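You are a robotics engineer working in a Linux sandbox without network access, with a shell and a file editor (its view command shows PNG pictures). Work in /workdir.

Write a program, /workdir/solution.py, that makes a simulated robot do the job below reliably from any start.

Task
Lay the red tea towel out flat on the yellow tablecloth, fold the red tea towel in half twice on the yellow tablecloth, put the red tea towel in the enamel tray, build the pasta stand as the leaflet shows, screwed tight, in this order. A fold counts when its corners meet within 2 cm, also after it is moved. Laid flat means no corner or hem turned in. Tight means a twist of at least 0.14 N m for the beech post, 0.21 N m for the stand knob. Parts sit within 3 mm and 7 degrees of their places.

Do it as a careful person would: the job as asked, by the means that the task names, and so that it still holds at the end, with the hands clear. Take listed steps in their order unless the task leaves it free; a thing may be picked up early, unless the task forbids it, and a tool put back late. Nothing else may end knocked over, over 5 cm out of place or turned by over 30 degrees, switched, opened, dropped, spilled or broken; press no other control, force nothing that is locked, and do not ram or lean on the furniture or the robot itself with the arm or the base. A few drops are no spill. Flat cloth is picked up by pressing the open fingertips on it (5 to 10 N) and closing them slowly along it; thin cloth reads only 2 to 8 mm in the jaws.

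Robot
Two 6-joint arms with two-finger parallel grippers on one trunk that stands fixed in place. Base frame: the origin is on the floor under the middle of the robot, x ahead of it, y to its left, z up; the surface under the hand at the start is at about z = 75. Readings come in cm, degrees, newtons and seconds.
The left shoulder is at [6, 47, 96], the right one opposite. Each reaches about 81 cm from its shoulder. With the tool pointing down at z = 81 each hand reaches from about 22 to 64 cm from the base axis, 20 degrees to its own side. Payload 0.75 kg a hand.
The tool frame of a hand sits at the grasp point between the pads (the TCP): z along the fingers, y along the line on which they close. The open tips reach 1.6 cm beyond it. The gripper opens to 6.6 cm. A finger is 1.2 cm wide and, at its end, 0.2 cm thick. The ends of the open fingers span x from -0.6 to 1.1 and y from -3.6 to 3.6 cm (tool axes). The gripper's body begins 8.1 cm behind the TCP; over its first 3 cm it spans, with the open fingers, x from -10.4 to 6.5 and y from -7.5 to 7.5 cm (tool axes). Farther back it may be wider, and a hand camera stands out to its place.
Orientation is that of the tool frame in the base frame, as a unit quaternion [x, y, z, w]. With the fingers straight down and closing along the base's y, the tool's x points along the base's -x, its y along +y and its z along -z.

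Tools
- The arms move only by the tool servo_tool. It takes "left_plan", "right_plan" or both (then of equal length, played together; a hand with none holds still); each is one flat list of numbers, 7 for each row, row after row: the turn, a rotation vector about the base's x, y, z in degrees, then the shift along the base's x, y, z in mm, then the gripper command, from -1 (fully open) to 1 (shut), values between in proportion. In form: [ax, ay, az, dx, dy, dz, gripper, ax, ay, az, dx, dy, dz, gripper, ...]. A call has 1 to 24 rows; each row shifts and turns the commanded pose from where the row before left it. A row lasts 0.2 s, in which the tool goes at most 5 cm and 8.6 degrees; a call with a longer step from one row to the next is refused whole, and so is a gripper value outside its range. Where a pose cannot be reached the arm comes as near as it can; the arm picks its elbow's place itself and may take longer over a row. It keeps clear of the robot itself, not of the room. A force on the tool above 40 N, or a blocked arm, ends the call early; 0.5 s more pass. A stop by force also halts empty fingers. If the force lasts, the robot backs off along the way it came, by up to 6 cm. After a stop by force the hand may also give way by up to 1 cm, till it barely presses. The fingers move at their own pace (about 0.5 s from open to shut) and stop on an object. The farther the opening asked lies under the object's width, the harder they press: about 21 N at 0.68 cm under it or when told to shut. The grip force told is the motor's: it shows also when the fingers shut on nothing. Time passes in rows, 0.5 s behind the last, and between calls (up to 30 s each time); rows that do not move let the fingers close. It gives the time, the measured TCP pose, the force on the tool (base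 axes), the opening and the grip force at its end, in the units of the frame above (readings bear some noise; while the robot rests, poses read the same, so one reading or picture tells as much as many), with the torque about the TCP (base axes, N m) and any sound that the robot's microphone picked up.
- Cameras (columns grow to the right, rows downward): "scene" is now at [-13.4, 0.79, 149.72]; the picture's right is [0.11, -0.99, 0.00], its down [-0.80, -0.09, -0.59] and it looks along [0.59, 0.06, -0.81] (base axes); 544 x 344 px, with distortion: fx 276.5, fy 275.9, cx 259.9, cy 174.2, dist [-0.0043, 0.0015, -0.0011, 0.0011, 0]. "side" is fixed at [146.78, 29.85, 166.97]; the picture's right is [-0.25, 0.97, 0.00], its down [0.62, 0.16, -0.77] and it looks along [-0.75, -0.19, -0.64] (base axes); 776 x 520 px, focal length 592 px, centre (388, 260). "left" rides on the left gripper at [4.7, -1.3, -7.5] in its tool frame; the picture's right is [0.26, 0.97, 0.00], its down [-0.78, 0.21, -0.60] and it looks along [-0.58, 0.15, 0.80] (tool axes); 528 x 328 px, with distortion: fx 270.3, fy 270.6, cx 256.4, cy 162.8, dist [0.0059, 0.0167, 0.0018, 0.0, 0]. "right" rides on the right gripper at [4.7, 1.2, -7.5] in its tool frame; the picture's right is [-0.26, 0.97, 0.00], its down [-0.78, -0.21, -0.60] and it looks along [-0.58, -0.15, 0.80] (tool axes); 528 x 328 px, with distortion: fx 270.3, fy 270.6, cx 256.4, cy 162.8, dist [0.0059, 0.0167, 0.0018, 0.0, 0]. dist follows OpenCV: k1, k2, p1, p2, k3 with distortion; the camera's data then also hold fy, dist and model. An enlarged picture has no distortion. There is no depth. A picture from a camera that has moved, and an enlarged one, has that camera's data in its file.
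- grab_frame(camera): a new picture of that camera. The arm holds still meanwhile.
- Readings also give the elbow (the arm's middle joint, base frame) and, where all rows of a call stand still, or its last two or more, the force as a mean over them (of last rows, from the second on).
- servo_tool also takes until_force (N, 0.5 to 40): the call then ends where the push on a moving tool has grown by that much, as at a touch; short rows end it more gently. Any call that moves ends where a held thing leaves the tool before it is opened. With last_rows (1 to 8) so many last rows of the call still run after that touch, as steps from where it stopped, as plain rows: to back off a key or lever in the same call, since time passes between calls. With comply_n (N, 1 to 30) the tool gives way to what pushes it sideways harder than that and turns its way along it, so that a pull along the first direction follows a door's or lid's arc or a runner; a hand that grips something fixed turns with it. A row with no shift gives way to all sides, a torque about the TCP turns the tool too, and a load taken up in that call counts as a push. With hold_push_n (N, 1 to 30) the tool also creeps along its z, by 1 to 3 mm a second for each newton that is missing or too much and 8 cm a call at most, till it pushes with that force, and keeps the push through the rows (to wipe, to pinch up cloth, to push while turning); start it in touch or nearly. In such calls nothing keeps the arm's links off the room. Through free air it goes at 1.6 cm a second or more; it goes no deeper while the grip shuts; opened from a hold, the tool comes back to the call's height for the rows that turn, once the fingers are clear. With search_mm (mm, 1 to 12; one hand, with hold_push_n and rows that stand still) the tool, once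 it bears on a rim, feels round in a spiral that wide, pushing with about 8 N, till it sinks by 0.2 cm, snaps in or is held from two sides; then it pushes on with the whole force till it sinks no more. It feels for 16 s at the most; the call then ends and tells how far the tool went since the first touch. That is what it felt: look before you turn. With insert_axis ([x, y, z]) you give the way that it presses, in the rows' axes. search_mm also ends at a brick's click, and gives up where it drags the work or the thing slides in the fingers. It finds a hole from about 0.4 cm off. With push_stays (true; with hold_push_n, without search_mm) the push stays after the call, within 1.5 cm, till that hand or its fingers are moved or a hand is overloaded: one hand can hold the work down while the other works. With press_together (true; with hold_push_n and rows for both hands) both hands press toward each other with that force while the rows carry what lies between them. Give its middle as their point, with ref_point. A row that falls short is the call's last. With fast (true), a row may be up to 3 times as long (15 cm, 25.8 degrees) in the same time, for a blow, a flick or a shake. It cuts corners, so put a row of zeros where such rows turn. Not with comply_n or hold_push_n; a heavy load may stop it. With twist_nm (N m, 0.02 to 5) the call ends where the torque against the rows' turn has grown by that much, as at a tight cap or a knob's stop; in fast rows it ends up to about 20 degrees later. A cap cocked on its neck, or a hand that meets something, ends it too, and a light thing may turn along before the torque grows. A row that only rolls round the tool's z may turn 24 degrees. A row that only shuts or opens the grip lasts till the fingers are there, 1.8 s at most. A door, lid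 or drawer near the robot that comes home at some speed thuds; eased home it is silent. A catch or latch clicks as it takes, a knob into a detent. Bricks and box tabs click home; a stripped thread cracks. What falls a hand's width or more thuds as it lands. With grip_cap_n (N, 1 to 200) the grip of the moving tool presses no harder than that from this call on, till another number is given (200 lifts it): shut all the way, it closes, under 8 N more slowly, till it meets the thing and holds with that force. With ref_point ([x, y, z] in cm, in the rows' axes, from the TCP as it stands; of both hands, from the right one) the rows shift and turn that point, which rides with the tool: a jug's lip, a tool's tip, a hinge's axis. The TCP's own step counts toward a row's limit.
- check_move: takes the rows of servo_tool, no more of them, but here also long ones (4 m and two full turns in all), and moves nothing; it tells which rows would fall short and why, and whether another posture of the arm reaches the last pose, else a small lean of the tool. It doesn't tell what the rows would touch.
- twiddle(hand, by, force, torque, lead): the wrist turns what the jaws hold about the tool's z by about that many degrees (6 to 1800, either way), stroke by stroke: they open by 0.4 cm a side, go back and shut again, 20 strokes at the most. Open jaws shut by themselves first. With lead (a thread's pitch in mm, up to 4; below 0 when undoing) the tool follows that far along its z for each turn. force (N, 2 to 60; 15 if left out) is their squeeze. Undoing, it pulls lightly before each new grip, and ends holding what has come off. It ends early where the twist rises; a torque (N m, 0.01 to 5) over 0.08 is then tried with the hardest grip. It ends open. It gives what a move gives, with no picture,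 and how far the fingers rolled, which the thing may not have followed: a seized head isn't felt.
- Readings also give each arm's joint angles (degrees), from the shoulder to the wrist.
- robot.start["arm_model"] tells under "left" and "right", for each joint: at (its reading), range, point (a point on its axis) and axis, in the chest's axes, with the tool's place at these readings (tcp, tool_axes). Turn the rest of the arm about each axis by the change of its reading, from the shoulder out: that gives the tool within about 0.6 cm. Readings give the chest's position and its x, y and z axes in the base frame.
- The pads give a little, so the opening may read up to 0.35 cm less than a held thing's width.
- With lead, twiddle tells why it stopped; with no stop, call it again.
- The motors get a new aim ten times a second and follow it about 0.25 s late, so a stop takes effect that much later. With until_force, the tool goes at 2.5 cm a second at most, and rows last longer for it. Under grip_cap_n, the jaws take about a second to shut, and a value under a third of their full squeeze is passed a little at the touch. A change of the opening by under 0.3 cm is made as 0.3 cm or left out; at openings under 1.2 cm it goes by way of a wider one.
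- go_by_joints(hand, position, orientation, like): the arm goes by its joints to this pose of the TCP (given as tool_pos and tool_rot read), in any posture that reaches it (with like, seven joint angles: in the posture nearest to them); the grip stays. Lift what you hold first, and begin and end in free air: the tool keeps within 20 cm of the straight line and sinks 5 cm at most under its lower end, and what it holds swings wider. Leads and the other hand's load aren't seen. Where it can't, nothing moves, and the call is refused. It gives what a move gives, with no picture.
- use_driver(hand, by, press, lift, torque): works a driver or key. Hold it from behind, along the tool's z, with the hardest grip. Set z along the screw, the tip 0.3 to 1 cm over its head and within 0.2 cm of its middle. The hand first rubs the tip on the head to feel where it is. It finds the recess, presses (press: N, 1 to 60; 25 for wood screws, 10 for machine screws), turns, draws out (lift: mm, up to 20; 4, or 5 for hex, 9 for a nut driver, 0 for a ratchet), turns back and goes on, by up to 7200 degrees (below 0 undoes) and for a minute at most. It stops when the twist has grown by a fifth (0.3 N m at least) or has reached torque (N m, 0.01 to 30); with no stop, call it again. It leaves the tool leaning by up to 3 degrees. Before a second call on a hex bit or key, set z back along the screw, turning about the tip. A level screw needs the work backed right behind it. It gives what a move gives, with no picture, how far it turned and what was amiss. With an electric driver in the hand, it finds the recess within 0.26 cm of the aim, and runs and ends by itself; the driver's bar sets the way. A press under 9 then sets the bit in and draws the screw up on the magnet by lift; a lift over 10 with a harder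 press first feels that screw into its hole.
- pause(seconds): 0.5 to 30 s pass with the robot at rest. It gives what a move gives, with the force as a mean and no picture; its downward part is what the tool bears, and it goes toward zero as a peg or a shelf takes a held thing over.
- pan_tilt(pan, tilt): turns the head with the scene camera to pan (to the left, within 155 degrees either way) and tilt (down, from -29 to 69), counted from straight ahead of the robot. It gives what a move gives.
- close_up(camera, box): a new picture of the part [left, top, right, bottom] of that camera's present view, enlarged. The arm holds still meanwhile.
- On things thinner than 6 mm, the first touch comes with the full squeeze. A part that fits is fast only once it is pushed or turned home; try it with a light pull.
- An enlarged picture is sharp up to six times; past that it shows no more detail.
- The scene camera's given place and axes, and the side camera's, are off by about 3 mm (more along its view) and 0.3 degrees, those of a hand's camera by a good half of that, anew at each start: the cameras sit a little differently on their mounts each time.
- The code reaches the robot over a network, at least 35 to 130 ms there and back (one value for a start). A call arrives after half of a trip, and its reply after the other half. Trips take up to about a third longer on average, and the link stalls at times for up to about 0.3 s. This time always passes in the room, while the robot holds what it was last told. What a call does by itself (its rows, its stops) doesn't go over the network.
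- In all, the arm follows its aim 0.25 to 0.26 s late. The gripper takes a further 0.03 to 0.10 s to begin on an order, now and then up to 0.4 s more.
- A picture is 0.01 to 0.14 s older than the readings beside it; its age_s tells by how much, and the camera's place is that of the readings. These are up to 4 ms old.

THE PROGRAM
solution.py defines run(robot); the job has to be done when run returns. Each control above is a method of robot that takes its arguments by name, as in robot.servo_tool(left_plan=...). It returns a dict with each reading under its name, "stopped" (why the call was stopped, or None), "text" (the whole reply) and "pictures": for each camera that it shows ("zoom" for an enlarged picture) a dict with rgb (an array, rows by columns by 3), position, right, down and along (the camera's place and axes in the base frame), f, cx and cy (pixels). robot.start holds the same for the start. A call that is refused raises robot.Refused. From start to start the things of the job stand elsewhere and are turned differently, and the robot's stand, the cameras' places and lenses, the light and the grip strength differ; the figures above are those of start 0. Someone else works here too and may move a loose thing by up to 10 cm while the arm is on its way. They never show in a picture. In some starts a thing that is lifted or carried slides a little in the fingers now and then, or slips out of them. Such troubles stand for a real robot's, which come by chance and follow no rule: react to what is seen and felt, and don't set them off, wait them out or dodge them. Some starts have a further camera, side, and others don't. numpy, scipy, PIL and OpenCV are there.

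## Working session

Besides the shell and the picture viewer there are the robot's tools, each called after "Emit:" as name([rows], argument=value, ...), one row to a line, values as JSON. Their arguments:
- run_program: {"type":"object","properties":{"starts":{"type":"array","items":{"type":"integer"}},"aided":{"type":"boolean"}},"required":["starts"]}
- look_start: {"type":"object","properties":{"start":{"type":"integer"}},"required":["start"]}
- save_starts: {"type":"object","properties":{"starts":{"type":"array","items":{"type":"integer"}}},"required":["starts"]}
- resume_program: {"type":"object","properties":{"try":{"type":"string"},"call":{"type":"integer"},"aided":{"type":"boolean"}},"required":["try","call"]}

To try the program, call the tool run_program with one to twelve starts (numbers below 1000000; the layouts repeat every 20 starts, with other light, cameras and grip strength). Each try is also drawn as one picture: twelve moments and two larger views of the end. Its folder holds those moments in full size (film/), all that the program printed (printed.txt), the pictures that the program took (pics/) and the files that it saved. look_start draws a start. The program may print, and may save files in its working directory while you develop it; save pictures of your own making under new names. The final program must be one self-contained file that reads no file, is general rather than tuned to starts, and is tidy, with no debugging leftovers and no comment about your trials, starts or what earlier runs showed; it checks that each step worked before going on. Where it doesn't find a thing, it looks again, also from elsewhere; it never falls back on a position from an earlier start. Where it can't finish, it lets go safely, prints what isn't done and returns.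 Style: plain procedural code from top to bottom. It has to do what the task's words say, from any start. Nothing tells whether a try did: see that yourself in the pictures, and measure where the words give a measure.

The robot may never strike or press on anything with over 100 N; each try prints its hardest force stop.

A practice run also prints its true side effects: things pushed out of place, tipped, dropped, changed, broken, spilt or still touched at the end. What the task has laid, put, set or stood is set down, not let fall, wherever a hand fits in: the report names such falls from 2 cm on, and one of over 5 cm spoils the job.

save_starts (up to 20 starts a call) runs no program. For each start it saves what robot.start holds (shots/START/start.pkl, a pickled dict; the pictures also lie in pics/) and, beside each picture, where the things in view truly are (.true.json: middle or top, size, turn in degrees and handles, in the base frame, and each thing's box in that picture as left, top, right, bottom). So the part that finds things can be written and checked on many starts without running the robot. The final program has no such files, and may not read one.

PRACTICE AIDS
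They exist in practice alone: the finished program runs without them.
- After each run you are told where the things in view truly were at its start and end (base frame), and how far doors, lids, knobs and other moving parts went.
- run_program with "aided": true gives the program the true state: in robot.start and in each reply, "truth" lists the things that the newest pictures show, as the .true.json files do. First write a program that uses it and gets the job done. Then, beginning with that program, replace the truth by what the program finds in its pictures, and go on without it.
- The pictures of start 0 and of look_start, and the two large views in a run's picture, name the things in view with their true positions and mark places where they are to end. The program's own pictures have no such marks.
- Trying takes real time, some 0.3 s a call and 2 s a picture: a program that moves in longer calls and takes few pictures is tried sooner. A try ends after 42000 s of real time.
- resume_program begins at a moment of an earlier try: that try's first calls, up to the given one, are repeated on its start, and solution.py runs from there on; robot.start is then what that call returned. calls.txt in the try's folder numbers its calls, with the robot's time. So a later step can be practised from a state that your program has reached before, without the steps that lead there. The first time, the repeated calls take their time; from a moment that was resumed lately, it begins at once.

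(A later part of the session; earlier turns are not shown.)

```bash
cd /workdir && cat src/stand.py
```

```text
# ---------------------------------------------------------------- handling the parts

def need(done, what):
    if not done:
        raise Failed(what)


def spot(hand, name, reach=0.8):
    """Corrects the place of a part by a picture of the hand's camera, and tells whether it is there."""
    kind, (p, R) = kind_of(name), S["parts"][name]
    pic = look(hand, extent(kind, p, R), 2.5)
    p, R, share = max((refine([pic], kind, p, rot(turn * UP) @ R, reach, covers=known_shapes(name))
                       for turn in ((0, 15, -15) if kind == "hub" else (0,))), key=lambda f: f[2])
    log('spot', name, p, p - S["parts"][name][0], rotvec(R @ S["parts"][name][1].T), share)
    if share > 0.8 * CLEAR[kind]:
        S["parts"][name] = p, R
    return share > 0.8 * CLEAR[kind]


def take(hand, name, grasp, opening, within=0.1):
    """Picks a part up; grasp gives the tool's pose for the part's."""
    p, R = grasp(*S["parts"][name])
    travel({hand: (drawn_in(hand, p - 7 * R[:, 2], R), R)}, TABLE + 11, opening=OPEN)
    need(spot(hand, name), f"the {name} is not found")
    p, R = grasp(*S["parts"][name])
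    move(hand, p - 3 * R[:, 2], R, opening=opening)
    settle(hand, p - 3 * R[:, 2], R, 0.2, tries=2)
    move(hand, p, R, step=1.2)
    settle(hand, p, R, within, tries=3)
    (here, axes), (at, turned) = pose(hand), S["parts"].pop(name)
    S["held"][hand] = name, R.T @ (at - p) + axes.T @ (p - here) * (1, 0, 1), R.T @ turned
    width = grip(hand, 0)
    log('take', name, axes.T @ (here - p), rotvec(axes @ R.T), S["force"][hand], width)
    need(abs(width - WIDTH[kind_of(name)] + 0.15) < 0.3, f"the fingers miss the {name}")


def held_pose(hand):
    (p, R), (_, at, turned) = pose(hand), S["held"][hand]
    return p + R @ at, R @ turned


def holding_at(hand, p, R):
    """The tool pose that brings the held part to p, turned as the tool is at R."""
    return p - R @ S["held"][hand][1], R


def release(hand, by=1.6):
    """Opens the fingers and draws them back."""
    S["held"].pop(hand, None)
    grip(hand, min(S["opening"][hand] + by, OPEN))
    shift(hand, -5 * pose(hand)[1][:, 2], step=1.5, rest=0)


def set_down(hand, p, R):
    """Lowers the held part till it stands at p, and lets go."""
    goal = holding_at(hand, p, R)[0]
    reach({hand: (goal + 0.8 * UP, R)}, 0.3, 1.5)
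    for _ in range(6):
        before = pose(hand)[0][2]
        shift(hand, min(goal[2] - before, -0.3) * UP, step=0.5)
        log('  down', pose(hand)[0] - goal, S["force"][hand])
        if pose(hand)[0][2] < goal[2] + 0.06 or before - 0.08 < pose(hand)[0][2] < goal[2] + 0.35:
            break
    here, turned = held_pose(hand)
    S["parts"][S["held"][hand][0]] = at_height(here, p[2]), turn_onto(turned[:, 2], UP) @ turned
    release(hand)


def outward(hand, p):
    return bearing(p - shoulder(hand))


def leaning(hand, point, R, toward, spare=2.0, grip_point=ORIGIN):
    """The tool pose with grip_point (tool axes) at point, leaning from R toward a heading as far as the reach asks."""
    for lean in range(0, 80, 2):
        axes = rot(lean * heading(toward - 90)) @ R
        if norm(point - axes @ (grip_point + 20 * UP) - shoulder(hand)) < REACH - spare:
            break
    return point - axes @ grip_point, axes


def fit_held(hand, pics, loose, swings=(0,)):
    """Corrects how the part lies in the hand by pictures of it; it may have swung round the closing line by one of swings."""
    name, (p, R), (here, axes) = S["held"][hand][0], held_pose(hand), pose(hand)
    shapes, covers, pivot, best = SHAPES[kind_of(name)], known_shapes(), here + 0.8 * axes[:, 2], (p, R, 0.0)
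    for swing in swings:
        turn = rot(swing * axes[:, 1])
        best = max(best, fit(pics, shapes, pivot + turn @ (p - pivot), turn @ R, loose, 0.7, covers, axes)[:3], key=lambda f: f[2])
        if best[2] > 0.8:
            break
    seen, R, share, _ = fit(pics, shapes, *best[:2], loose, 0.3, covers, axes)
    log('held', name, seen - foot(), 'by', axes.T @ (seen - p), 'at', axes.T @ (seen - here), 'axis', axes.T @ R[:, 2], 'tilt', angle(R[:, 2], UP), share)
    if share > 0.65 * CLEAR[kind_of(name)]:
        S["held"][hand] = name, axes.T @ (seen - here), axes.T @ R
    return share > 0.65 * CLEAR[kind_of(name)]


def see_held(hand, cameras, loose, swings):
    points = extent(kind_of(S["held"][hand][0]), *held_pose(hand))
    return fit_held(hand, [look(camera, points, 1.5 + 0.2 * max(swings)) for camera in cameras], loose, swings)


def line_up(hand, p, axis, within=0.06, point=ORIGIN):
    """Brings a point of the held part (in its own axes) to p, and its axis along axis."""
    _, at, turned = S["held"][hand]
    R, at = turn_onto(held_pose(hand)[1][:, 2], axis) @ pose(hand)[1], at + turned @ point
    if norm(p - R @ at - pose(hand)[0]) > 0.5:
        move(hand, p - R @ at, R, step=1.2)
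    return settle(hand, p - R @ at, R, within, at, along=axis)


def roll(hand, by, step=23.5, **options):
    """Turns the tool about its own axis by the last joint alone, and tells how far it went."""
    n, before = min(int(abs(by) / step) + 1, 24), S["q"][hand][5]
    rows = row((ORIGIN, LEVEL), (ORIGIN, rot(S["aim"][hand][:, 2] * by / n)), S["grip"][hand]) * n
    reply = call("servo_tool", **{hand + "_plan": rows}, **options)
    log('  roll', by, before - S["q"][hand][5], reply[hand + "_moment"], S["force"][hand], pose(hand)[0], rotvec(turn_onto(pose(hand)[1][:, 2], -UP)), S["opening"][hand])
    return before - S["q"][hand][5], bool(reply["stopped"])


# ---------------------------------------------------------------- building the stand

WIDTH = dict(foot=0.8, post=2.2, hub=2 * FACE, washer=2.6, knob=3.0, rod=1.0)  # between the fingers
ENTRY = dict(post=3.4, hub=24.35, washer=25.9, knob=25.9)  # the height over the table at which a part meets what it goes on
SEAT = dict(post=2.2, hub=22.2, washer=24.4, knob=24.8)  # and the height at which it ends
THREAD = 0.55  # how much higher a threaded part stands before it is turned
ROD, SOCKET = 7.25, 1.8  # half the length of a rod, and how deep it goes into the hub


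def foot():
    return S["parts"]["foot"][0]


def build_on(kind, p, R=LEVEL):
    """Notes that a part now belongs to the stand, at that pose from its foot."""
    axes = S["parts"]["foot"][1]
    S["built"] = S["built"] + placed(SHAPES[kind], axes.T @ p, axes.T @ R)


def fit_stand(pics, covers=(), turns=(0,), reach=0.8):
    """Where pictures show the stand, and what share of its outline; the hub may have turned by one of turns."""
    (p, R), best = S["parts"]["foot"], None
    for turn in turns:
        found = fit(pics, shapes_of("foot"), p, rot(turn * UP) @ R, (0.6, 0.6, 0.2, 0, 0, 4), reach, covers)[:3]
        best = max(best or found, found, key=lambda f: f[2])
        if best[2] > 0.75:
            break
    return best


def spot_stand(camera, low, high, margin=7.0, turns=(0,)):
    """Corrects the place of the stand by a picture of it between two heights."""
    p, R, share = fit_stand([look(camera, [foot() + low * UP, foot() + high * UP], margin)], (), turns, 1.0)
    log('stand', p, p - foot(), bearing(R[:, 0]), share)
    if share > 0.45:
        S["parts"]["foot"] = at_height(p, TABLE), R
    return share > 0.45


def gauge(hand, cameras, point, margin, loose):
    """Corrects where the held part is believed to be, relative to the stand, by pictures that show both round point."""
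    covers, pics, yaws = placed(SHAPES[kind_of(S["held"][hand][0])], *held_pose(hand)), [], []
    for camera in cameras:
        pic = look(camera, point, margin)
        seen, R, share = fit_stand([pic], covers)
        log('   reg', camera, seen - foot(), bearing(R[:, 0]), share)
        if share > 0.45:
            pics.append(dict(pic, eye=pic["eye"] + foot() - seen))
            yaws.append(wrap(bearing(R[:, 0]) - bearing(S["parts"]["foot"][1][:, 0])))
    if len(pics) < 2:
        return False
    S["parts"]["foot"] = foot(), rot(np.median(yaws) * UP) @ S["parts"]["foot"][1]
    return fit_held(hand, pics, loose, (0, 5, -5, 11, -11, 18, -18))


def move_foot(goal):
    """Lifts the foot by its stud to where the left hand can work straight down on it."""
    take("left", "foot", lambda p, R: leaning("left", p + 2.35 * UP, tool(outward("left", p)), outward("left", p), 4.5, FINGERTIP), 3)
    p, R = pose("left")
    reach({"left": (p + 3 * UP, R)}, 0.8, 1.0)
    hs('lifted')
    R = rot(wrap(outward("left", goal) - outward("left", p)) * UP) @ R
    move("left", holding_at("left", goal + 3.2 * UP, R)[0], R, step=1.8)
    hs('moved')
    set_down("left", goal, R)


def fetch_post():
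    """The right hand picks the post up by its lower half and passes its top to the left hand."""
    take("right", "post", lambda p, R: leaning("right", p + 7.5 * R[:, 2], tool(bearing(R[:, 2])), bearing(R[:, 2]) + 90, 1.5, 0.5 * UP), 3.7)
    rise(["right"], TABLE + 12, 2.5)
    meeting = shoulder("right") + vec(30, 50, -3)
    way = outward("right", meeting)
    travel({"right": (meeting, tool(way, 45))}, TABLE + 16, 3.5)
    need(see_held("right", ["scene"], (0.5, 0.1, 0.2, 0.5, 3, 0.5), (0, 4, -4, 8, -8, 12, 16, 20)), "the post is not in the right hand")

    def top(back):
        p, R = held_pose("right")
        return p + (18.9 + back) * R[:, 2], turn_onto(UP, R[:, 2]) @ tool(way - 90)

    travel({"left": top(9)}, TABLE + 30, opening=OPEN)
    need(see_held("right", ["left", "scene"], (0.4, 0.4, 0.4, 2, 3, 2), (0, -3, 3)), "the left hand does not see the post")
    move("left", *top(3), opening=4.5)
    settle("left", *top(3), 0.2, tries=2)
    move("left", *top(0), step=1.2)
    settle("left", *top(0), 0.07)
    (p, R), (here, axes) = held_pose("right"), pose("left")
    S["held"]["left"] = "post", axes.T @ (p - here), axes.T @ R
    need(grip("left", 0) > 1.6, "the left hand missed the post")
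    release("right", 2.5)


def watch(height):
    """Takes the right hand to where its camera sees the stand at that height from the side."""
    way = outward("right", foot())
    travel({"right": leaning("right", foot() + (height + 1) * UP - 16 * heading(way), tool(way, 45), way)}, TABLE + 12, opening=OPEN)


def put_on(margin):
    """The left hand lowers its part onto the stand's axis."""
    name = S["held"]["left"][0]
    entry, rest = ENTRY[name], SEAT[name] + THREAD * (name in ("post", "knob"))
    loose = (0.3, 0.3, 0.3, *dict(post=(1, 1, 0), hub=(0.3, 1, 4)).get(name, ORIGIN))

    def seen():
        need(gauge("left", ("scene", "right", "left"), foot() + entry * UP, margin, loose),
             f"the {name} is not seen over the stand")
        p, R = held_pose("left")
        return apart(p, foot()), p[2] - TABLE, angle(R[:, 2], UP)

    off, height, tilt = seen()
    for _ in range(5):
        for _ in range(4):
            line_up("left", foot() + (entry + 0.3) * UP, UP)
            off, height, tilt = seen()
            if off < 0.07 and tilt < 1.2:
                break
        shift("left", (max(entry - 0.6, rest - 0.1) - height) * UP, step=0.3)
        hs('down')
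        off, height, tilt = seen()
        tp(name)
        if height < entry - 0.3 and off < 0.25 and tilt < 4:
            if height > rest + 0.1:
                shift("left", (rest - 0.1 - height) * UP, step=0.4)
                hs('home')
            return
        shift("left", (entry + 0.6 - height) * UP, step=0.5)
    raise Failed(f"the {name} does not go on")


def centre_on_stand(height, off=0.25):
    """Sets the open left hand upright round the stand's top, with the stand's axis off toward the camera."""
    spot_stand("left", 2, height - 3, turns=(0, -9, 9, -18, 18))
    R = turn_onto(pose("left")[1][:, 2], -UP) @ pose("left")[1]
    settle("left", foot() + height * UP - off * R[:, 0], R, 0.12, tries=4, along=0.8 * UP)


def regrip(name, height, joint):
    """The left hand lets go of the stand's top, rolls till its last joint has that angle, and takes hold again."""
    S["held"].pop("left", None)
    grip("left", WIDTH[name] + 1.5)
    roll("left", S["q"]["left"][5] - joint)
    centre_on_stand(height)
    bias({"left": -4 * UP})
    need(grip("left", 0) > WIDTH[name] - 0.5, f"the fingers miss the {name}")


def screw(name, height, torque):
    """Turns a part down its thread till the foot turns along; then presses the foot down, and turns on till the twist is torque."""
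    snug = False
    for _ in range(16):
        regrip(name, height, 0 if snug else 160)
        if snug:
            tp('foot'); tp('post'); tp('knob')
            call("servo_tool", left_plan=still([0] * 5), hold_push_n=10, push_stays=True)
            hs('pressed')
            tight = roll("left", 36, 1.5, twist_nm=torque, hold_push_n=10)[1]
            text(S["reply"])
            pushed("left", -UP)
            sz('tw', foot() + 13 * UP, 17); tp('foot'); tp('post'); tp('knob')
            if tight:
                return
            snug = False
        else:
            snug = roll("left", 320, twist_nm=0.09)[1]
            sz('tw', foot() + 13 * UP, 17); tp(name); tp('foot')
    raise Failed(f"the {name} does not get tight")


def pass_on(name, place, height, opening):
    """The right hand brings a small part to the place where the left can take it straight from above."""
    lean = angle(leaning("right", place + height * UP, tool(0), outward("right", place), 2.0, FINGERTIP)[1][:, 2], -UP)

    def grasp(p, R=None):
        return leaning("right", p + height * UP, tool(outward("right", p), lean), outward("right", p), 1.0, FINGERTIP)

    take("right", name, grasp, opening)
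    p, R = grasp(place)
    travel({"right": (p + 3 * UP, R)}, TABLE + 9, 3.5)
    set_down("right", place, R)


def fetch(name, height, opening, period=0):
    """The left hand takes a part from above and brings it over the stand."""
    def grasp(p, R):
        yaw = outward("left", p) + 40
        return leaning("left", p + height * UP, tool(yaw + (period and wrap(bearing(R[:, 0]) - yaw, period))), outward("left", p), 1.0, vec(0.2, 0, TIP))

    p = S["parts"][name][0]
    travel({"left": (drawn_in("left", at_height(p, TABLE + 30), tool(0)), tool(0))}, TABLE + 31)
    take("left", name, grasp, opening)
    upright = turn_onto(S["held"]["left"][2][:, 2], -UP)
    travel({"left": holding_at("left", foot() + 27 * UP, tool(40) @ upright)}, TABLE + 31, 3.5)


def socket(way):
    """The mouth of the hub's hole that faces most against the heading way, and the way into it."""
    inward = heading(way + wrap(bearing(S["parts"]["foot"][1][:, 0]) - way, 45))
    return foot() + (SEAT["hub"] + 1.1) * UP - FACE * inward, inward


def turn_stand(way, by):
    """The left hand lifts the stand by its knob, turns it clockwise till a hole faces against way, and keeps hold."""
    yaw = bearing(-pose("left")[1][:, 0])
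    regrip("knob", SEAT["knob"] + 3.1, wrap(S["q"]["left"][5] + way + 90 + by - yaw))
    by += wrap(bearing(S["parts"]["foot"][1][:, 0]) - by - way, 45)
    p = pose("left")[0]
    bias({"left": 9 * UP})
    move("left", p + 0.7 * UP, step=0.5, free=False)
    hs('lifted')
    turned = roll("left", by, 15)[0]
    S["parts"]["foot"] = foot(), rot(-turned * UP) @ S["parts"]["foot"][1]
    move("left", p - 0.1 * UP, step=0.5, free=False)
    bias({"left": -4 * UP})
    hs('lowered')
    need(spot_stand("left", 18, 24, turns=(0, 9, -9, 18, -18)), "the stand is not seen")
    tp('hub'); tp('foot')


def rod_end(pic, p, axis):
    """How far the back end of a rod lies along axis from p, where it is expected."""
    def shown(a, b, rims):
        _, pixels, normals = edges(pic, [drum(p + a * axis, p + b * axis, 0.5, rims)], spacing=2)
        return edge_strength(pic, pixels[:, None], normals[:, None])[0].mean() if len(pixels) > 5 else 0.3

    return max(np.arange(-2.5, 1.5, 0.05), key=lambda d: shown(d + 0.15, d + 1, (1, 0)) - shown(d - 1, d - 0.15, (0, 0)))


def insert_rod(name, way):
    """The right hand takes a rod near its end and pushes it into the hub, which the left hand holds."""
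    mouth, inward = socket(way)
    lean = 42
    p, R = S["parts"][name]
    S["parts"][name] = p, lying(wrap(bearing(R[:, 2]) - outward("right", p), 180) + outward("right", p))

    def grasp(p, R):
        axes = tool(bearing(R[:, 2]), lean)
        return p - 3.2 * R[:, 2] - axes @ vec(0.3, 0, 0.9), axes

    take("right", name, grasp, 2.8)
    travel({"right": holding_at("right", mouth - (ROD + 3) * inward, tool(bearing(inward), lean))}, TABLE + 16, 4)
    need(see_held("right", ["scene"], (0.4, 0.1, 0.3, 0.5, 4, 0.5), (0, 8, -8, 16, -16, 24, -24, 32, -32)), "the rod is not in the right hand")
    tp('rod')
    for _ in range(4):
        mouth, inward = socket(way)
        line_up("right", mouth - 0.35 * inward, inward, point=ROD * UP)
        need(gauge("right", ("scene", "left"), mouth - 3 * inward, 7, (0.3, 0.3, 0.3, 1.5, 1.5, 1.5)), "the rod is not seen at the hub")
        (p, R), (mouth, inward) = held_pose("right"), socket(way)
        log('off', np.cross(p + ROD * R[:, 2] - mouth, inward), angle(R[:, 2], inward))
        if norm(np.cross(p + ROD * R[:, 2] - mouth, inward)) < 0.07:
            break
    checkpoint('aimed')
    (start, axes), hold = pose("right"), S["q"]["left"]
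    for k in range(14):
        gone = (pose("right")[0] - start) @ inward
        aim = inverse("right", start + (gone + 0.45) * inward, axes, S["q"]["right"])[0]
        follow({"right": [aim], "left": [hold]}, free=False)
        log('  in', (pose("right")[0] - start) @ inward, np.cross(pose("right")[0] - start, inward), S["force"]["right"] @ inward, 'L', pose("left")[0] - actual("left", hold)[0], S["force"]["left"] @ inward)
        text2(S["reply"])
        if k % 3 == 2:
            look("scene", mouth - 3 * inward, 7)
            tp('rod'); tp('hub')
        if S["force"]["right"] @ inward < -27:
            break
    bias({"right": ORIGIN, "left": ORIGIN})
    release("right")
    build_on("rod", mouth + (SOCKET - ROD) * inward - foot(), lying(bearing(inward)))
```

```bash
cd /workdir && cat src/vision.py
```

```text
# ---------------------------------------------------------------- pictures

def prepared(picture):
    pic = dict(picture)
    pic["eye"] = np.array(pic["position"], float)
    pic["axes"] = Rotation.from_matrix(np.array([pic["right"], pic["down"], pic["along"]], float).T).as_matrix()
    pic["size"] = vec(*pic["rgb"].shape[1::-1])
    return pic


def project(pic, points):
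    """Pixel places (whole numbers are pixel middles) of points in the base frame."""
    c = (np.asarray(points, float) - pic["eye"]) @ pic["axes"]
    depth = np.maximum(c[..., 2], 0.5)
    x, y = c[..., 0] / depth, c[..., 1] / depth
    if pic.get("dist") is not None:
        k1, k2, p1, p2, k3 = pic["dist"]
        r2 = np.minimum(x * x + y * y, 4)
        s = 1 + r2 * (k1 + r2 * (k2 + r2 * k3))
        x, y = x * s + 2 * p1 * x * y + p2 * (r2 + 2 * x * x), y * s + p1 * (r2 + 2 * y * y) + 2 * p2 * x * y
    return np.stack([pic["cx"] - 0.5 + pic["f"] * x, pic["cy"] - 0.5 + pic.get("fy", pic["f"]) * y], -1)


def rays(pic, pixels):
    pixels = np.asarray(pixels, float)
    K = np.array([[pic["f"], 0, pic["cx"] - 0.5], [0, pic.get("fy", pic["f"]), pic["cy"] - 0.5], [0, 0, 1]])
    dist = np.array(pic["dist"], float) if pic.get("dist") is not None else None
    xy = cv2.undistortPoints(pixels.reshape(-1, 1, 2), K, dist).reshape(pixels.shape)
    return unit(np.concatenate([xy, np.ones_like(xy[..., :1])], -1) @ pic["axes"].T)


def on_level(pic, pixels, z):
    """Where the lines of sight through pixels meet the height z."""
    d = rays(pic, pixels)
    return pic["eye"] + d * ((z - pic["eye"][2]) / d[..., 2:])


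def sample(image, pixels):
    shape = pixels.shape[:-1]
    flat = pixels.reshape(shape[0], -1, 2).astype(np.float32)
    out = cv2.remap(image, flat[..., 0], flat[..., 1], cv2.INTER_LINEAR, borderMode=cv2.BORDER_REPLICATE)
    return out.reshape(shape + image.shape[2:])


def inside(pic, pixels, margin=0):
    return ((pixels >= margin) & (pixels <= pic["size"] - 1 - margin)).all(-1)


# ---------------------------------------------------------------- shapes and their edges

def across(axis):
    """Two unit vectors at right angles to axis and to each other."""
    u = unit(np.cross(axis, np.eye(3)[np.argmin(abs(axis))]))
    return u, np.cross(axis, u)


def drum(a, b, radius, rims=(1, 1), sides=True):
    """A cylinder from a to b; rims tells which of its ends show as edges."""
    a, b = np.array(a, float), np.array(b, float)
    axis = unit(b - a)
    u, v = across(axis)
    angles = np.arange(16) * np.pi / 8
    normals = np.vstack([np.outer(np.cos(angles), u) + np.outer(np.sin(angles), v), axis, -axis])
    offsets = normals @ a + np.r_[np.full(16, radius * 0.97), norm(b - a), 0]
    return dict(circles=[(c, axis, radius) for c, shown in zip((a, b), rims) if shown],
                tubes=[(a, b, radius)] if sides else [], hull=(normals, offsets))


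def ring(centre, axis, radius):
    return dict(circles=[(np.array(centre, float), np.array(axis, float), radius)])


def octagon(radius, low, high):
    """An upright eight-sided block; radius goes to the middle of its faces."""
    corners = np.array([heading(22.5 + 45 * k) for k in range(8)]) * radius / np.cos(np.pi / 8)
    lines = [(corners[k] + z * UP, corners[k - 1] + z * UP) for k in range(8) for z in (low, high)]
    lines += [(c + low * UP, c + high * UP) for c in corners]
    normals = np.array([heading(45 * k) for k in range(8)] + [UP, -UP])
    return dict(lines=lines, hull=(normals, np.r_[np.full(8, radius), high, -low]))


def block(corners):
    """The convex body round the corners; it only hides things."""
    faces = np.unique(ConvexHull(corners).equations.round(6), axis=0)
    return dict(hull=(faces[:, :3], -faces[:, 3]))


def placed(shapes, p, R):
    """The shapes turned by R and shifted by p."""
    out = []
    for s in shapes:
        t = dict(circles=[(R @ c + p, R @ n, r) for c, n, r in s.get("circles", ())],
                 tubes=[(R @ a + p, R @ b + p, r) for a, b, r in s.get("tubes", ())],
                 lines=[(R @ a + p, R @ b + p) for a, b in s.get("lines", ())])
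        if "hull" in s:
            normals = s["hull"][0] @ R.T
            t["hull"] = normals, s["hull"][1] + normals @ p
        out.append(t)
    return out


def hidden(points, eye, shapes):
    """Which points have one of the shapes between them and the eye."""
    out = np.zeros(len(points), bool)
    for s in shapes:
        if "hull" in s:
            normals, offsets = s["hull"]
            room = offsets - 0.015 - points @ normals.T
            speed = (eye - points) @ normals.T
            t = room / np.where(abs(speed) < 1e-9, 1e-9, speed)
            enter = np.where(speed < 0, t, 0).max(1).clip(0)
            leave = np.where(speed >= 0, t, 1).min(1).clip(None, 1)
            out |= enter < leave
    return out


def edges(pic, shapes, covers=(), spacing=5):
    """Points on the visible edges of shapes, their pixels, and the edges' normals in the picture."""
    eye, points, ways = pic["eye"], [np.zeros((0, 3))], [np.zeros((0, 3))]

    def count(length, at):
        return int(np.clip(length * pic["f"] / max(norm(at - eye), 3) / spacing, 4, 120))

    for s in shapes:
        lines = list(s.get("lines", ()))
        for a, b, r in s.get("tubes", ()):
            axis = unit(b - a)
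            toward = eye - a - axis * ((eye - a) @ axis)
            c = min(r / (norm(toward) + 1e-9), 1)
            for side in (-1, 1):
                offset = r * (c * unit(toward) + side * np.sqrt(1 - c * c) * np.cross(axis, unit(toward)))
                lines.append((a + offset, b + offset))
        for a, b in lines:
            n = count(norm(b - a), (a + b) / 2)
            points.append(a + np.outer((np.arange(n) + 0.5) / n, b - a))
            ways.append(np.tile(unit(b - a), (n, 1)))
        for c, axis, r in s.get("circles", ()):
            u, v = across(axis)
            angles = np.linspace(0, 2 * np.pi, max(16, count(6.3 * r, c)), endpoint=False)
            points.append(c + r * (np.outer(np.cos(angles), u) + np.outer(np.sin(angles), v)))
            ways.append(np.outer(-np.sin(angles), u) + np.outer(np.cos(angles), v))
    points, ways = np.vstack(points), np.vstack(ways)
    pixels = project(pic, points)
    keep = inside(pic, pixels, 3) & ~hidden(points, eye, [*shapes, *covers, *pic.get("covers", ())])
    points, ways, pixels = points[keep], ways[keep], pixels[keep]
    along = unit(project(pic, points + 0.01 * ways) - pixels)
    return points, pixels, along[:, ::-1] * (1, -1)


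def slopes(pic, blur=1.2):
    """The picture's colour gradients, in a scale that weighs dark and bright parts alike."""
    if ("slopes", blur) not in pic:
        rgb = np.sqrt(pic["rgb"].astype(np.float32) + 8)
        grey = rgb.mean(-1)
        layers = cv2.GaussianBlur(np.dstack([grey, 1.5 * (rgb[..., 0] - rgb[..., 1]), 1.2 * (rgb[..., 1] - rgb[..., 2])]), (0, 0), blur)
        pic["slopes", blur] = [cv2.Sobel(layers, cv2.CV_32F, *d, scale=blur / 8) for d in ((1, 0), (0, 1))]
    return pic["slopes", blur]


def edge_strength(pic, pixels, normals, blur=1.2):
    """How clearly an edge with the given normal runs through each pixel, from 0 to 1."""
    gx, gy = (sample(g, pixels) for g in slopes(pic, blur))
    nx, ny = normals[..., :1], normals[..., 1:]
    through = np.linalg.norm(gx * nx + gy * ny, axis=-1)
    aside = np.linalg.norm(gy * nx - gx * ny, axis=-1)
    strength = np.maximum(through - 1.2 * aside, 0)
    return strength / (strength + 0.22), through


def best_shift(pic, pixels, normals, reach):
    """The shift of up to reach pixels that lays most of the given edge points on edges."""
    step = max(1.5, reach / 14)
    blur = max(1.2, round(step * 0.7))
    line = np.arange(-reach, reach + 0.1, step)
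    shifts = np.stack(np.meshgrid(line, line), -1).reshape(-1, 2)
    every = slice(None, None, len(pixels) // 200 + 1)
    score = edge_strength(pic, shifts[:, None] + pixels[every], normals[None, every], blur)[0].mean(1)
    return shifts[np.argmax(score * (1 - 0.1 * (shifts ** 2).sum(1) / reach ** 2))], step


def fit(pics, shapes, p, R, loose, reach, covers=(), frame=LEVEL):
    """Moves the shapes from the pose p, R onto the edges in the pictures.

    loose gives how far off the pose may be along (cm) and about (degrees) the axes of frame, and
    reach how far to search (cm). Returns the pose, the share of the outline that was found, and how
    firmly the edges hold each of the six ways to move.
    """
    loose = np.array(loose, float) + 1e-4
    p0, R0, x = np.array(p, float), R, np.zeros(6)
    reaches = [reach * pic["f"] / norm(p0 - pic["eye"]) for pic in pics]
    share, widths = 0.0, None
    for turn in range(10):
        p, R = p0 + frame @ x[:3], rot(frame @ x[3:]) @ R0
        now = placed(shapes, p, R)
        rows, gaps, weights, found = [], [], [], []
        for k, pic in enumerate(pics):
            points, pixels, normals = edges(pic, now, covers)
            if len(points) < 8:
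                continue
            moves = [np.tile(a, (len(points), 1)) for a in frame.T] + [np.radians(np.cross(a, points - p)) for a in frame.T]
            rows.append(np.stack([((project(pic, points + 0.01 * m) - pixels) * normals).sum(1) * 100 for m in moves], 1))
            if turn == 0:
                shift, step = best_shift(pic, pixels, normals, max(reaches[k], 3))
                widths = max(widths or 0, 3 * step, min(reaches[k] / 3, 14))
                gaps.append(normals @ shift)
                weights.append(np.ones(len(points)))
                continue
            width = max(widths * 0.7 ** (turn - 1), 2.0)
            offsets = np.arange(-np.ceil(2 * width), np.ceil(2 * width) + 0.1, 0.5)
            strength, slope = edge_strength(pic, pixels[:, None] + offsets[:, None] * normals[:, None], normals[:, None])
            peak = (slope >= np.roll(slope, 1, 1)) & (slope >= np.roll(slope, -1, 1))
            peak[:, [0, -1]] = False
            best = np.argmax(peak * strength * np.exp(-0.5 * (offsets / width) ** 2), 1)
            each = np.arange(len(points))
            a, b, c = (slope[each, np.clip(best + d, 0, len(offsets) - 1)] for d in (-1, 0, 1))
            gap = offsets[best] + 0.25 * np.clip((a - c) / (a - 2 * b + c - 1e-9), -1, 1)
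            weight = (peak * strength)[each, best]
            gaps.append(gap)
            weights.append(weight ** 2 / (1 + (2 * gap / width) ** 2))
            found.append((weight > 0.25) & (abs(gap) < 2))
        if not rows:
            return p0, R0, 0.0, np.zeros((6, 6))
        A, gaps, weights = np.vstack(rows), np.concatenate(gaps), np.concatenate(weights) * 0.5
        prior, firmness = 1 / loose ** 2, A.T @ (A * weights[:, None])
        x += np.linalg.solve(firmness + np.diag(prior), A.T @ (weights * gaps) - prior * x)
        share = float(np.concatenate(found).mean()) if found else 0.0
    return p0 + frame @ x[:3], rot(frame @ x[3:]) @ R0, share, firmness


# ---------------------------------------------------------------- the hands as the cameras see them

def finger_edges(opening):
    lines = []
    for side in (-1, 1):
        near, far, root, outer, back = (vec(x, side * (opening / 2 + y), z) for x, y, z in (
            (0.84, 0, 1.6), (-0.13, 0, 1.6), (-1.76, 0.45, -3), (0.84, 0.17, 1.6), (1.41, 1.4, -1.2)))
        lines += [(near + 0.15 * (far - near), far + 0.15 * (near - far)),
                  (far + 0.06 * (root - far), root), (outer + 0.06 * (back - outer), back)]
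    return [dict(lines=lines)]


def finger_bodies(opening):
    bodies = []
    for side in (-1, 1):
        for corners in ([(0.95, -0.08, 1.72), (-0.25, -0.08, 1.72), (0.95, 0.3, 1.72), (-0.25, 0.3, 1.72), (2.2, 0.1, -3),
                         (1.9, 2.4, -3), (-1.9, 0.35, -3), (-1.9, 2.4, -3), (-3.0, 0.6, -6.2), (-3.0, 3, -6.2), (0, 0.6, -6.2)],
                        [(x, y, z) for y in (0.45, 2.6) for x, z in ((1.6, -2.5), (2.6, -3.8), (2.9, -4.6), (2.7, -5.6), (1.6, -7), (-1, -7))]):
            bodies.append(block([(x, side * (opening / 2 + y), z) for x, y, z in corners]))
    return bodies


def box_corners(xs, ys, zs):
    return [(x, y, z) for x in xs for y in ys for z in zs]


def hand_bodies(hand):
    """What of a hand and its forearm may hide things from another camera."""
    p, R = pose(hand)
    elbow = vec(*S["reply"][hand + "_elbow"])
    bodies = finger_bodies(S["opening"][hand]) + [
        block(box_corners((-3, 3), (-7.7, 7.7), (-10, -7))), block(box_corners((-3.5, 3.5), (-3.5, 3.5), (-23, -9))),
        block(box_corners((-10.8, -3), (-2.6, 2.6), (-14, -7.5))), block(box_corners((3, 6.6), (-2.6, 2.6), (-10, -6.8)))]
    arm = [drum(p - 20 * R[:, 2], elbow, 4, (0, 0), False), drum(elbow, shoulder(hand), 4, (0, 0), False)]
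    return placed(bodies, p, R) + arm


def mount_cameras(start):
    """Where each hand camera sits on its tool: as it is told, and as it is, judged by the fingers that it shows."""
    for hand in HANDS:
        pic = prepared(start["pictures"][hand])
        p, R, _ = forward(hand, S["q"][hand])
        told = R.T @ (pic["eye"] - p), R.T @ pic["axes"]
        S["mount"][hand] = dict(told=told, eye=told[0], axes=told[1], tries=[])
        S["lens"][hand] = pic
    S["lens"]["scene"] = prepared(start["pictures"]["scene"])


def check_mount(hand, pic):
    """Corrects the camera's place on the tool by where the open fingers lie in its picture."""
    mount = S["mount"][hand]
    view = dict(pic, eye=mount["told"][0], axes=mount["axes"], covers=())
    off, _, share, _ = fit([view], finger_edges(S["opening"][hand]), ORIGIN, LEVEL, (0.3, 0.3, 0.3, 0, 0, 0), 0.7)
    if share > 0.75:
        mount["tries"].append(mount["told"][0] - off)
        mount["eye"] = np.median(mount["tries"], 0)


def aimed(camera, picture):
    """A picture with its camera where that really is, and with the hands that may hide things in it."""
    pic = prepared(picture)
    if camera == "scene":
        pic["covers"] = hand_bodies("left") + hand_bodies("right")
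        return pic
    mount = S["mount"][camera]
    R = pic["axes"] @ mount["told"][1].T
    pic["q"] = inverse(camera, pic["eye"] - R @ mount["told"][0], R, S["q"][camera], forward)[0]
    pic["hand"], pic["opening"], pic["others"] = camera, S["opening"][camera], hand_bodies(other(camera))
    return mounted(pic)


def mounted(pic):
    """Sets a hand camera's picture where the arm model puts that camera."""
    mount, (p, R, _) = S["mount"][pic["hand"]], actual(pic["hand"], pic["q"])
    pic["eye"], pic["axes"] = p + R @ mount["eye"], R @ mount["axes"]
    pic["covers"] = placed(finger_bodies(pic["opening"]), p, R) + pic["others"]
    return pic


def other(hand):
    return HANDS[1 - HANDS.index(hand)]


def whole_view(camera):
    """The camera's whole view as it stands now, without taking a picture."""
    if camera == "scene":
        return S["lens"]["scene"]
    p, R = pose(camera)
    return dict(S["lens"][camera], eye=p + R @ S["mount"][camera]["eye"], axes=R @ S["mount"][camera]["axes"])


def look(camera, points=None, margin=1.0):
    """A new picture; with points, enlarged to show them and margin cm round them."""
    if points is not None:
        view, points = whole_view(camera), np.atleast_2d(points)
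        pixels = project(view, points)
        room = margin * view["f"] / norm(points.mean(0) - view["eye"])
        low, high = np.maximum(pixels.min(0) - room, 0), np.minimum(pixels.max(0) + room, view["size"])
        share = max(((high - low) / view["size"]).max(), 1 / 6)
        if share < 0.85:
            size = share * view["size"]
            corner = np.clip((low + high - size) / 2, 0, view["size"] - size)
            box = [int(v) for v in np.r_[corner, corner + size].round()]
            return aimed(camera, call("close_up", camera=camera, box=box)["pictures"]["zoom"])
    return aimed(camera, call("grab_frame", camera=camera)["pictures"][camera])


def point_head(pan, tilt):
    call("pan_tilt", pan=pan, tilt=tilt)
    S["lens"]["scene"] = prepared(call("grab_frame", camera="scene")["pictures"]["scene"])


def viewpoint(hand, target, yaw, lean, distance, slant=22):
    """The tool pose from which the hand camera has target at that distance, clear of the fingers."""
    R = tool(yaw, lean)
    eye = S["mount"][hand]["eye"]
    way = unit(vec(-np.tan(np.radians(slant)), -eye[1] / 9, 1))
    return target - R @ (eye + distance * way), R


def park(*hands, height=TABLE + 20):
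    """Takes hands up and out of the scene camera's way."""
    sides = {hand: np.sign(shoulder(hand)[1]) for hand in hands or HANDS}
    travel({hand: (shoulder(hand) + vec(25, 8 * side, 9), tool(15 * side)) for hand, side in sides.items()}, height)
```

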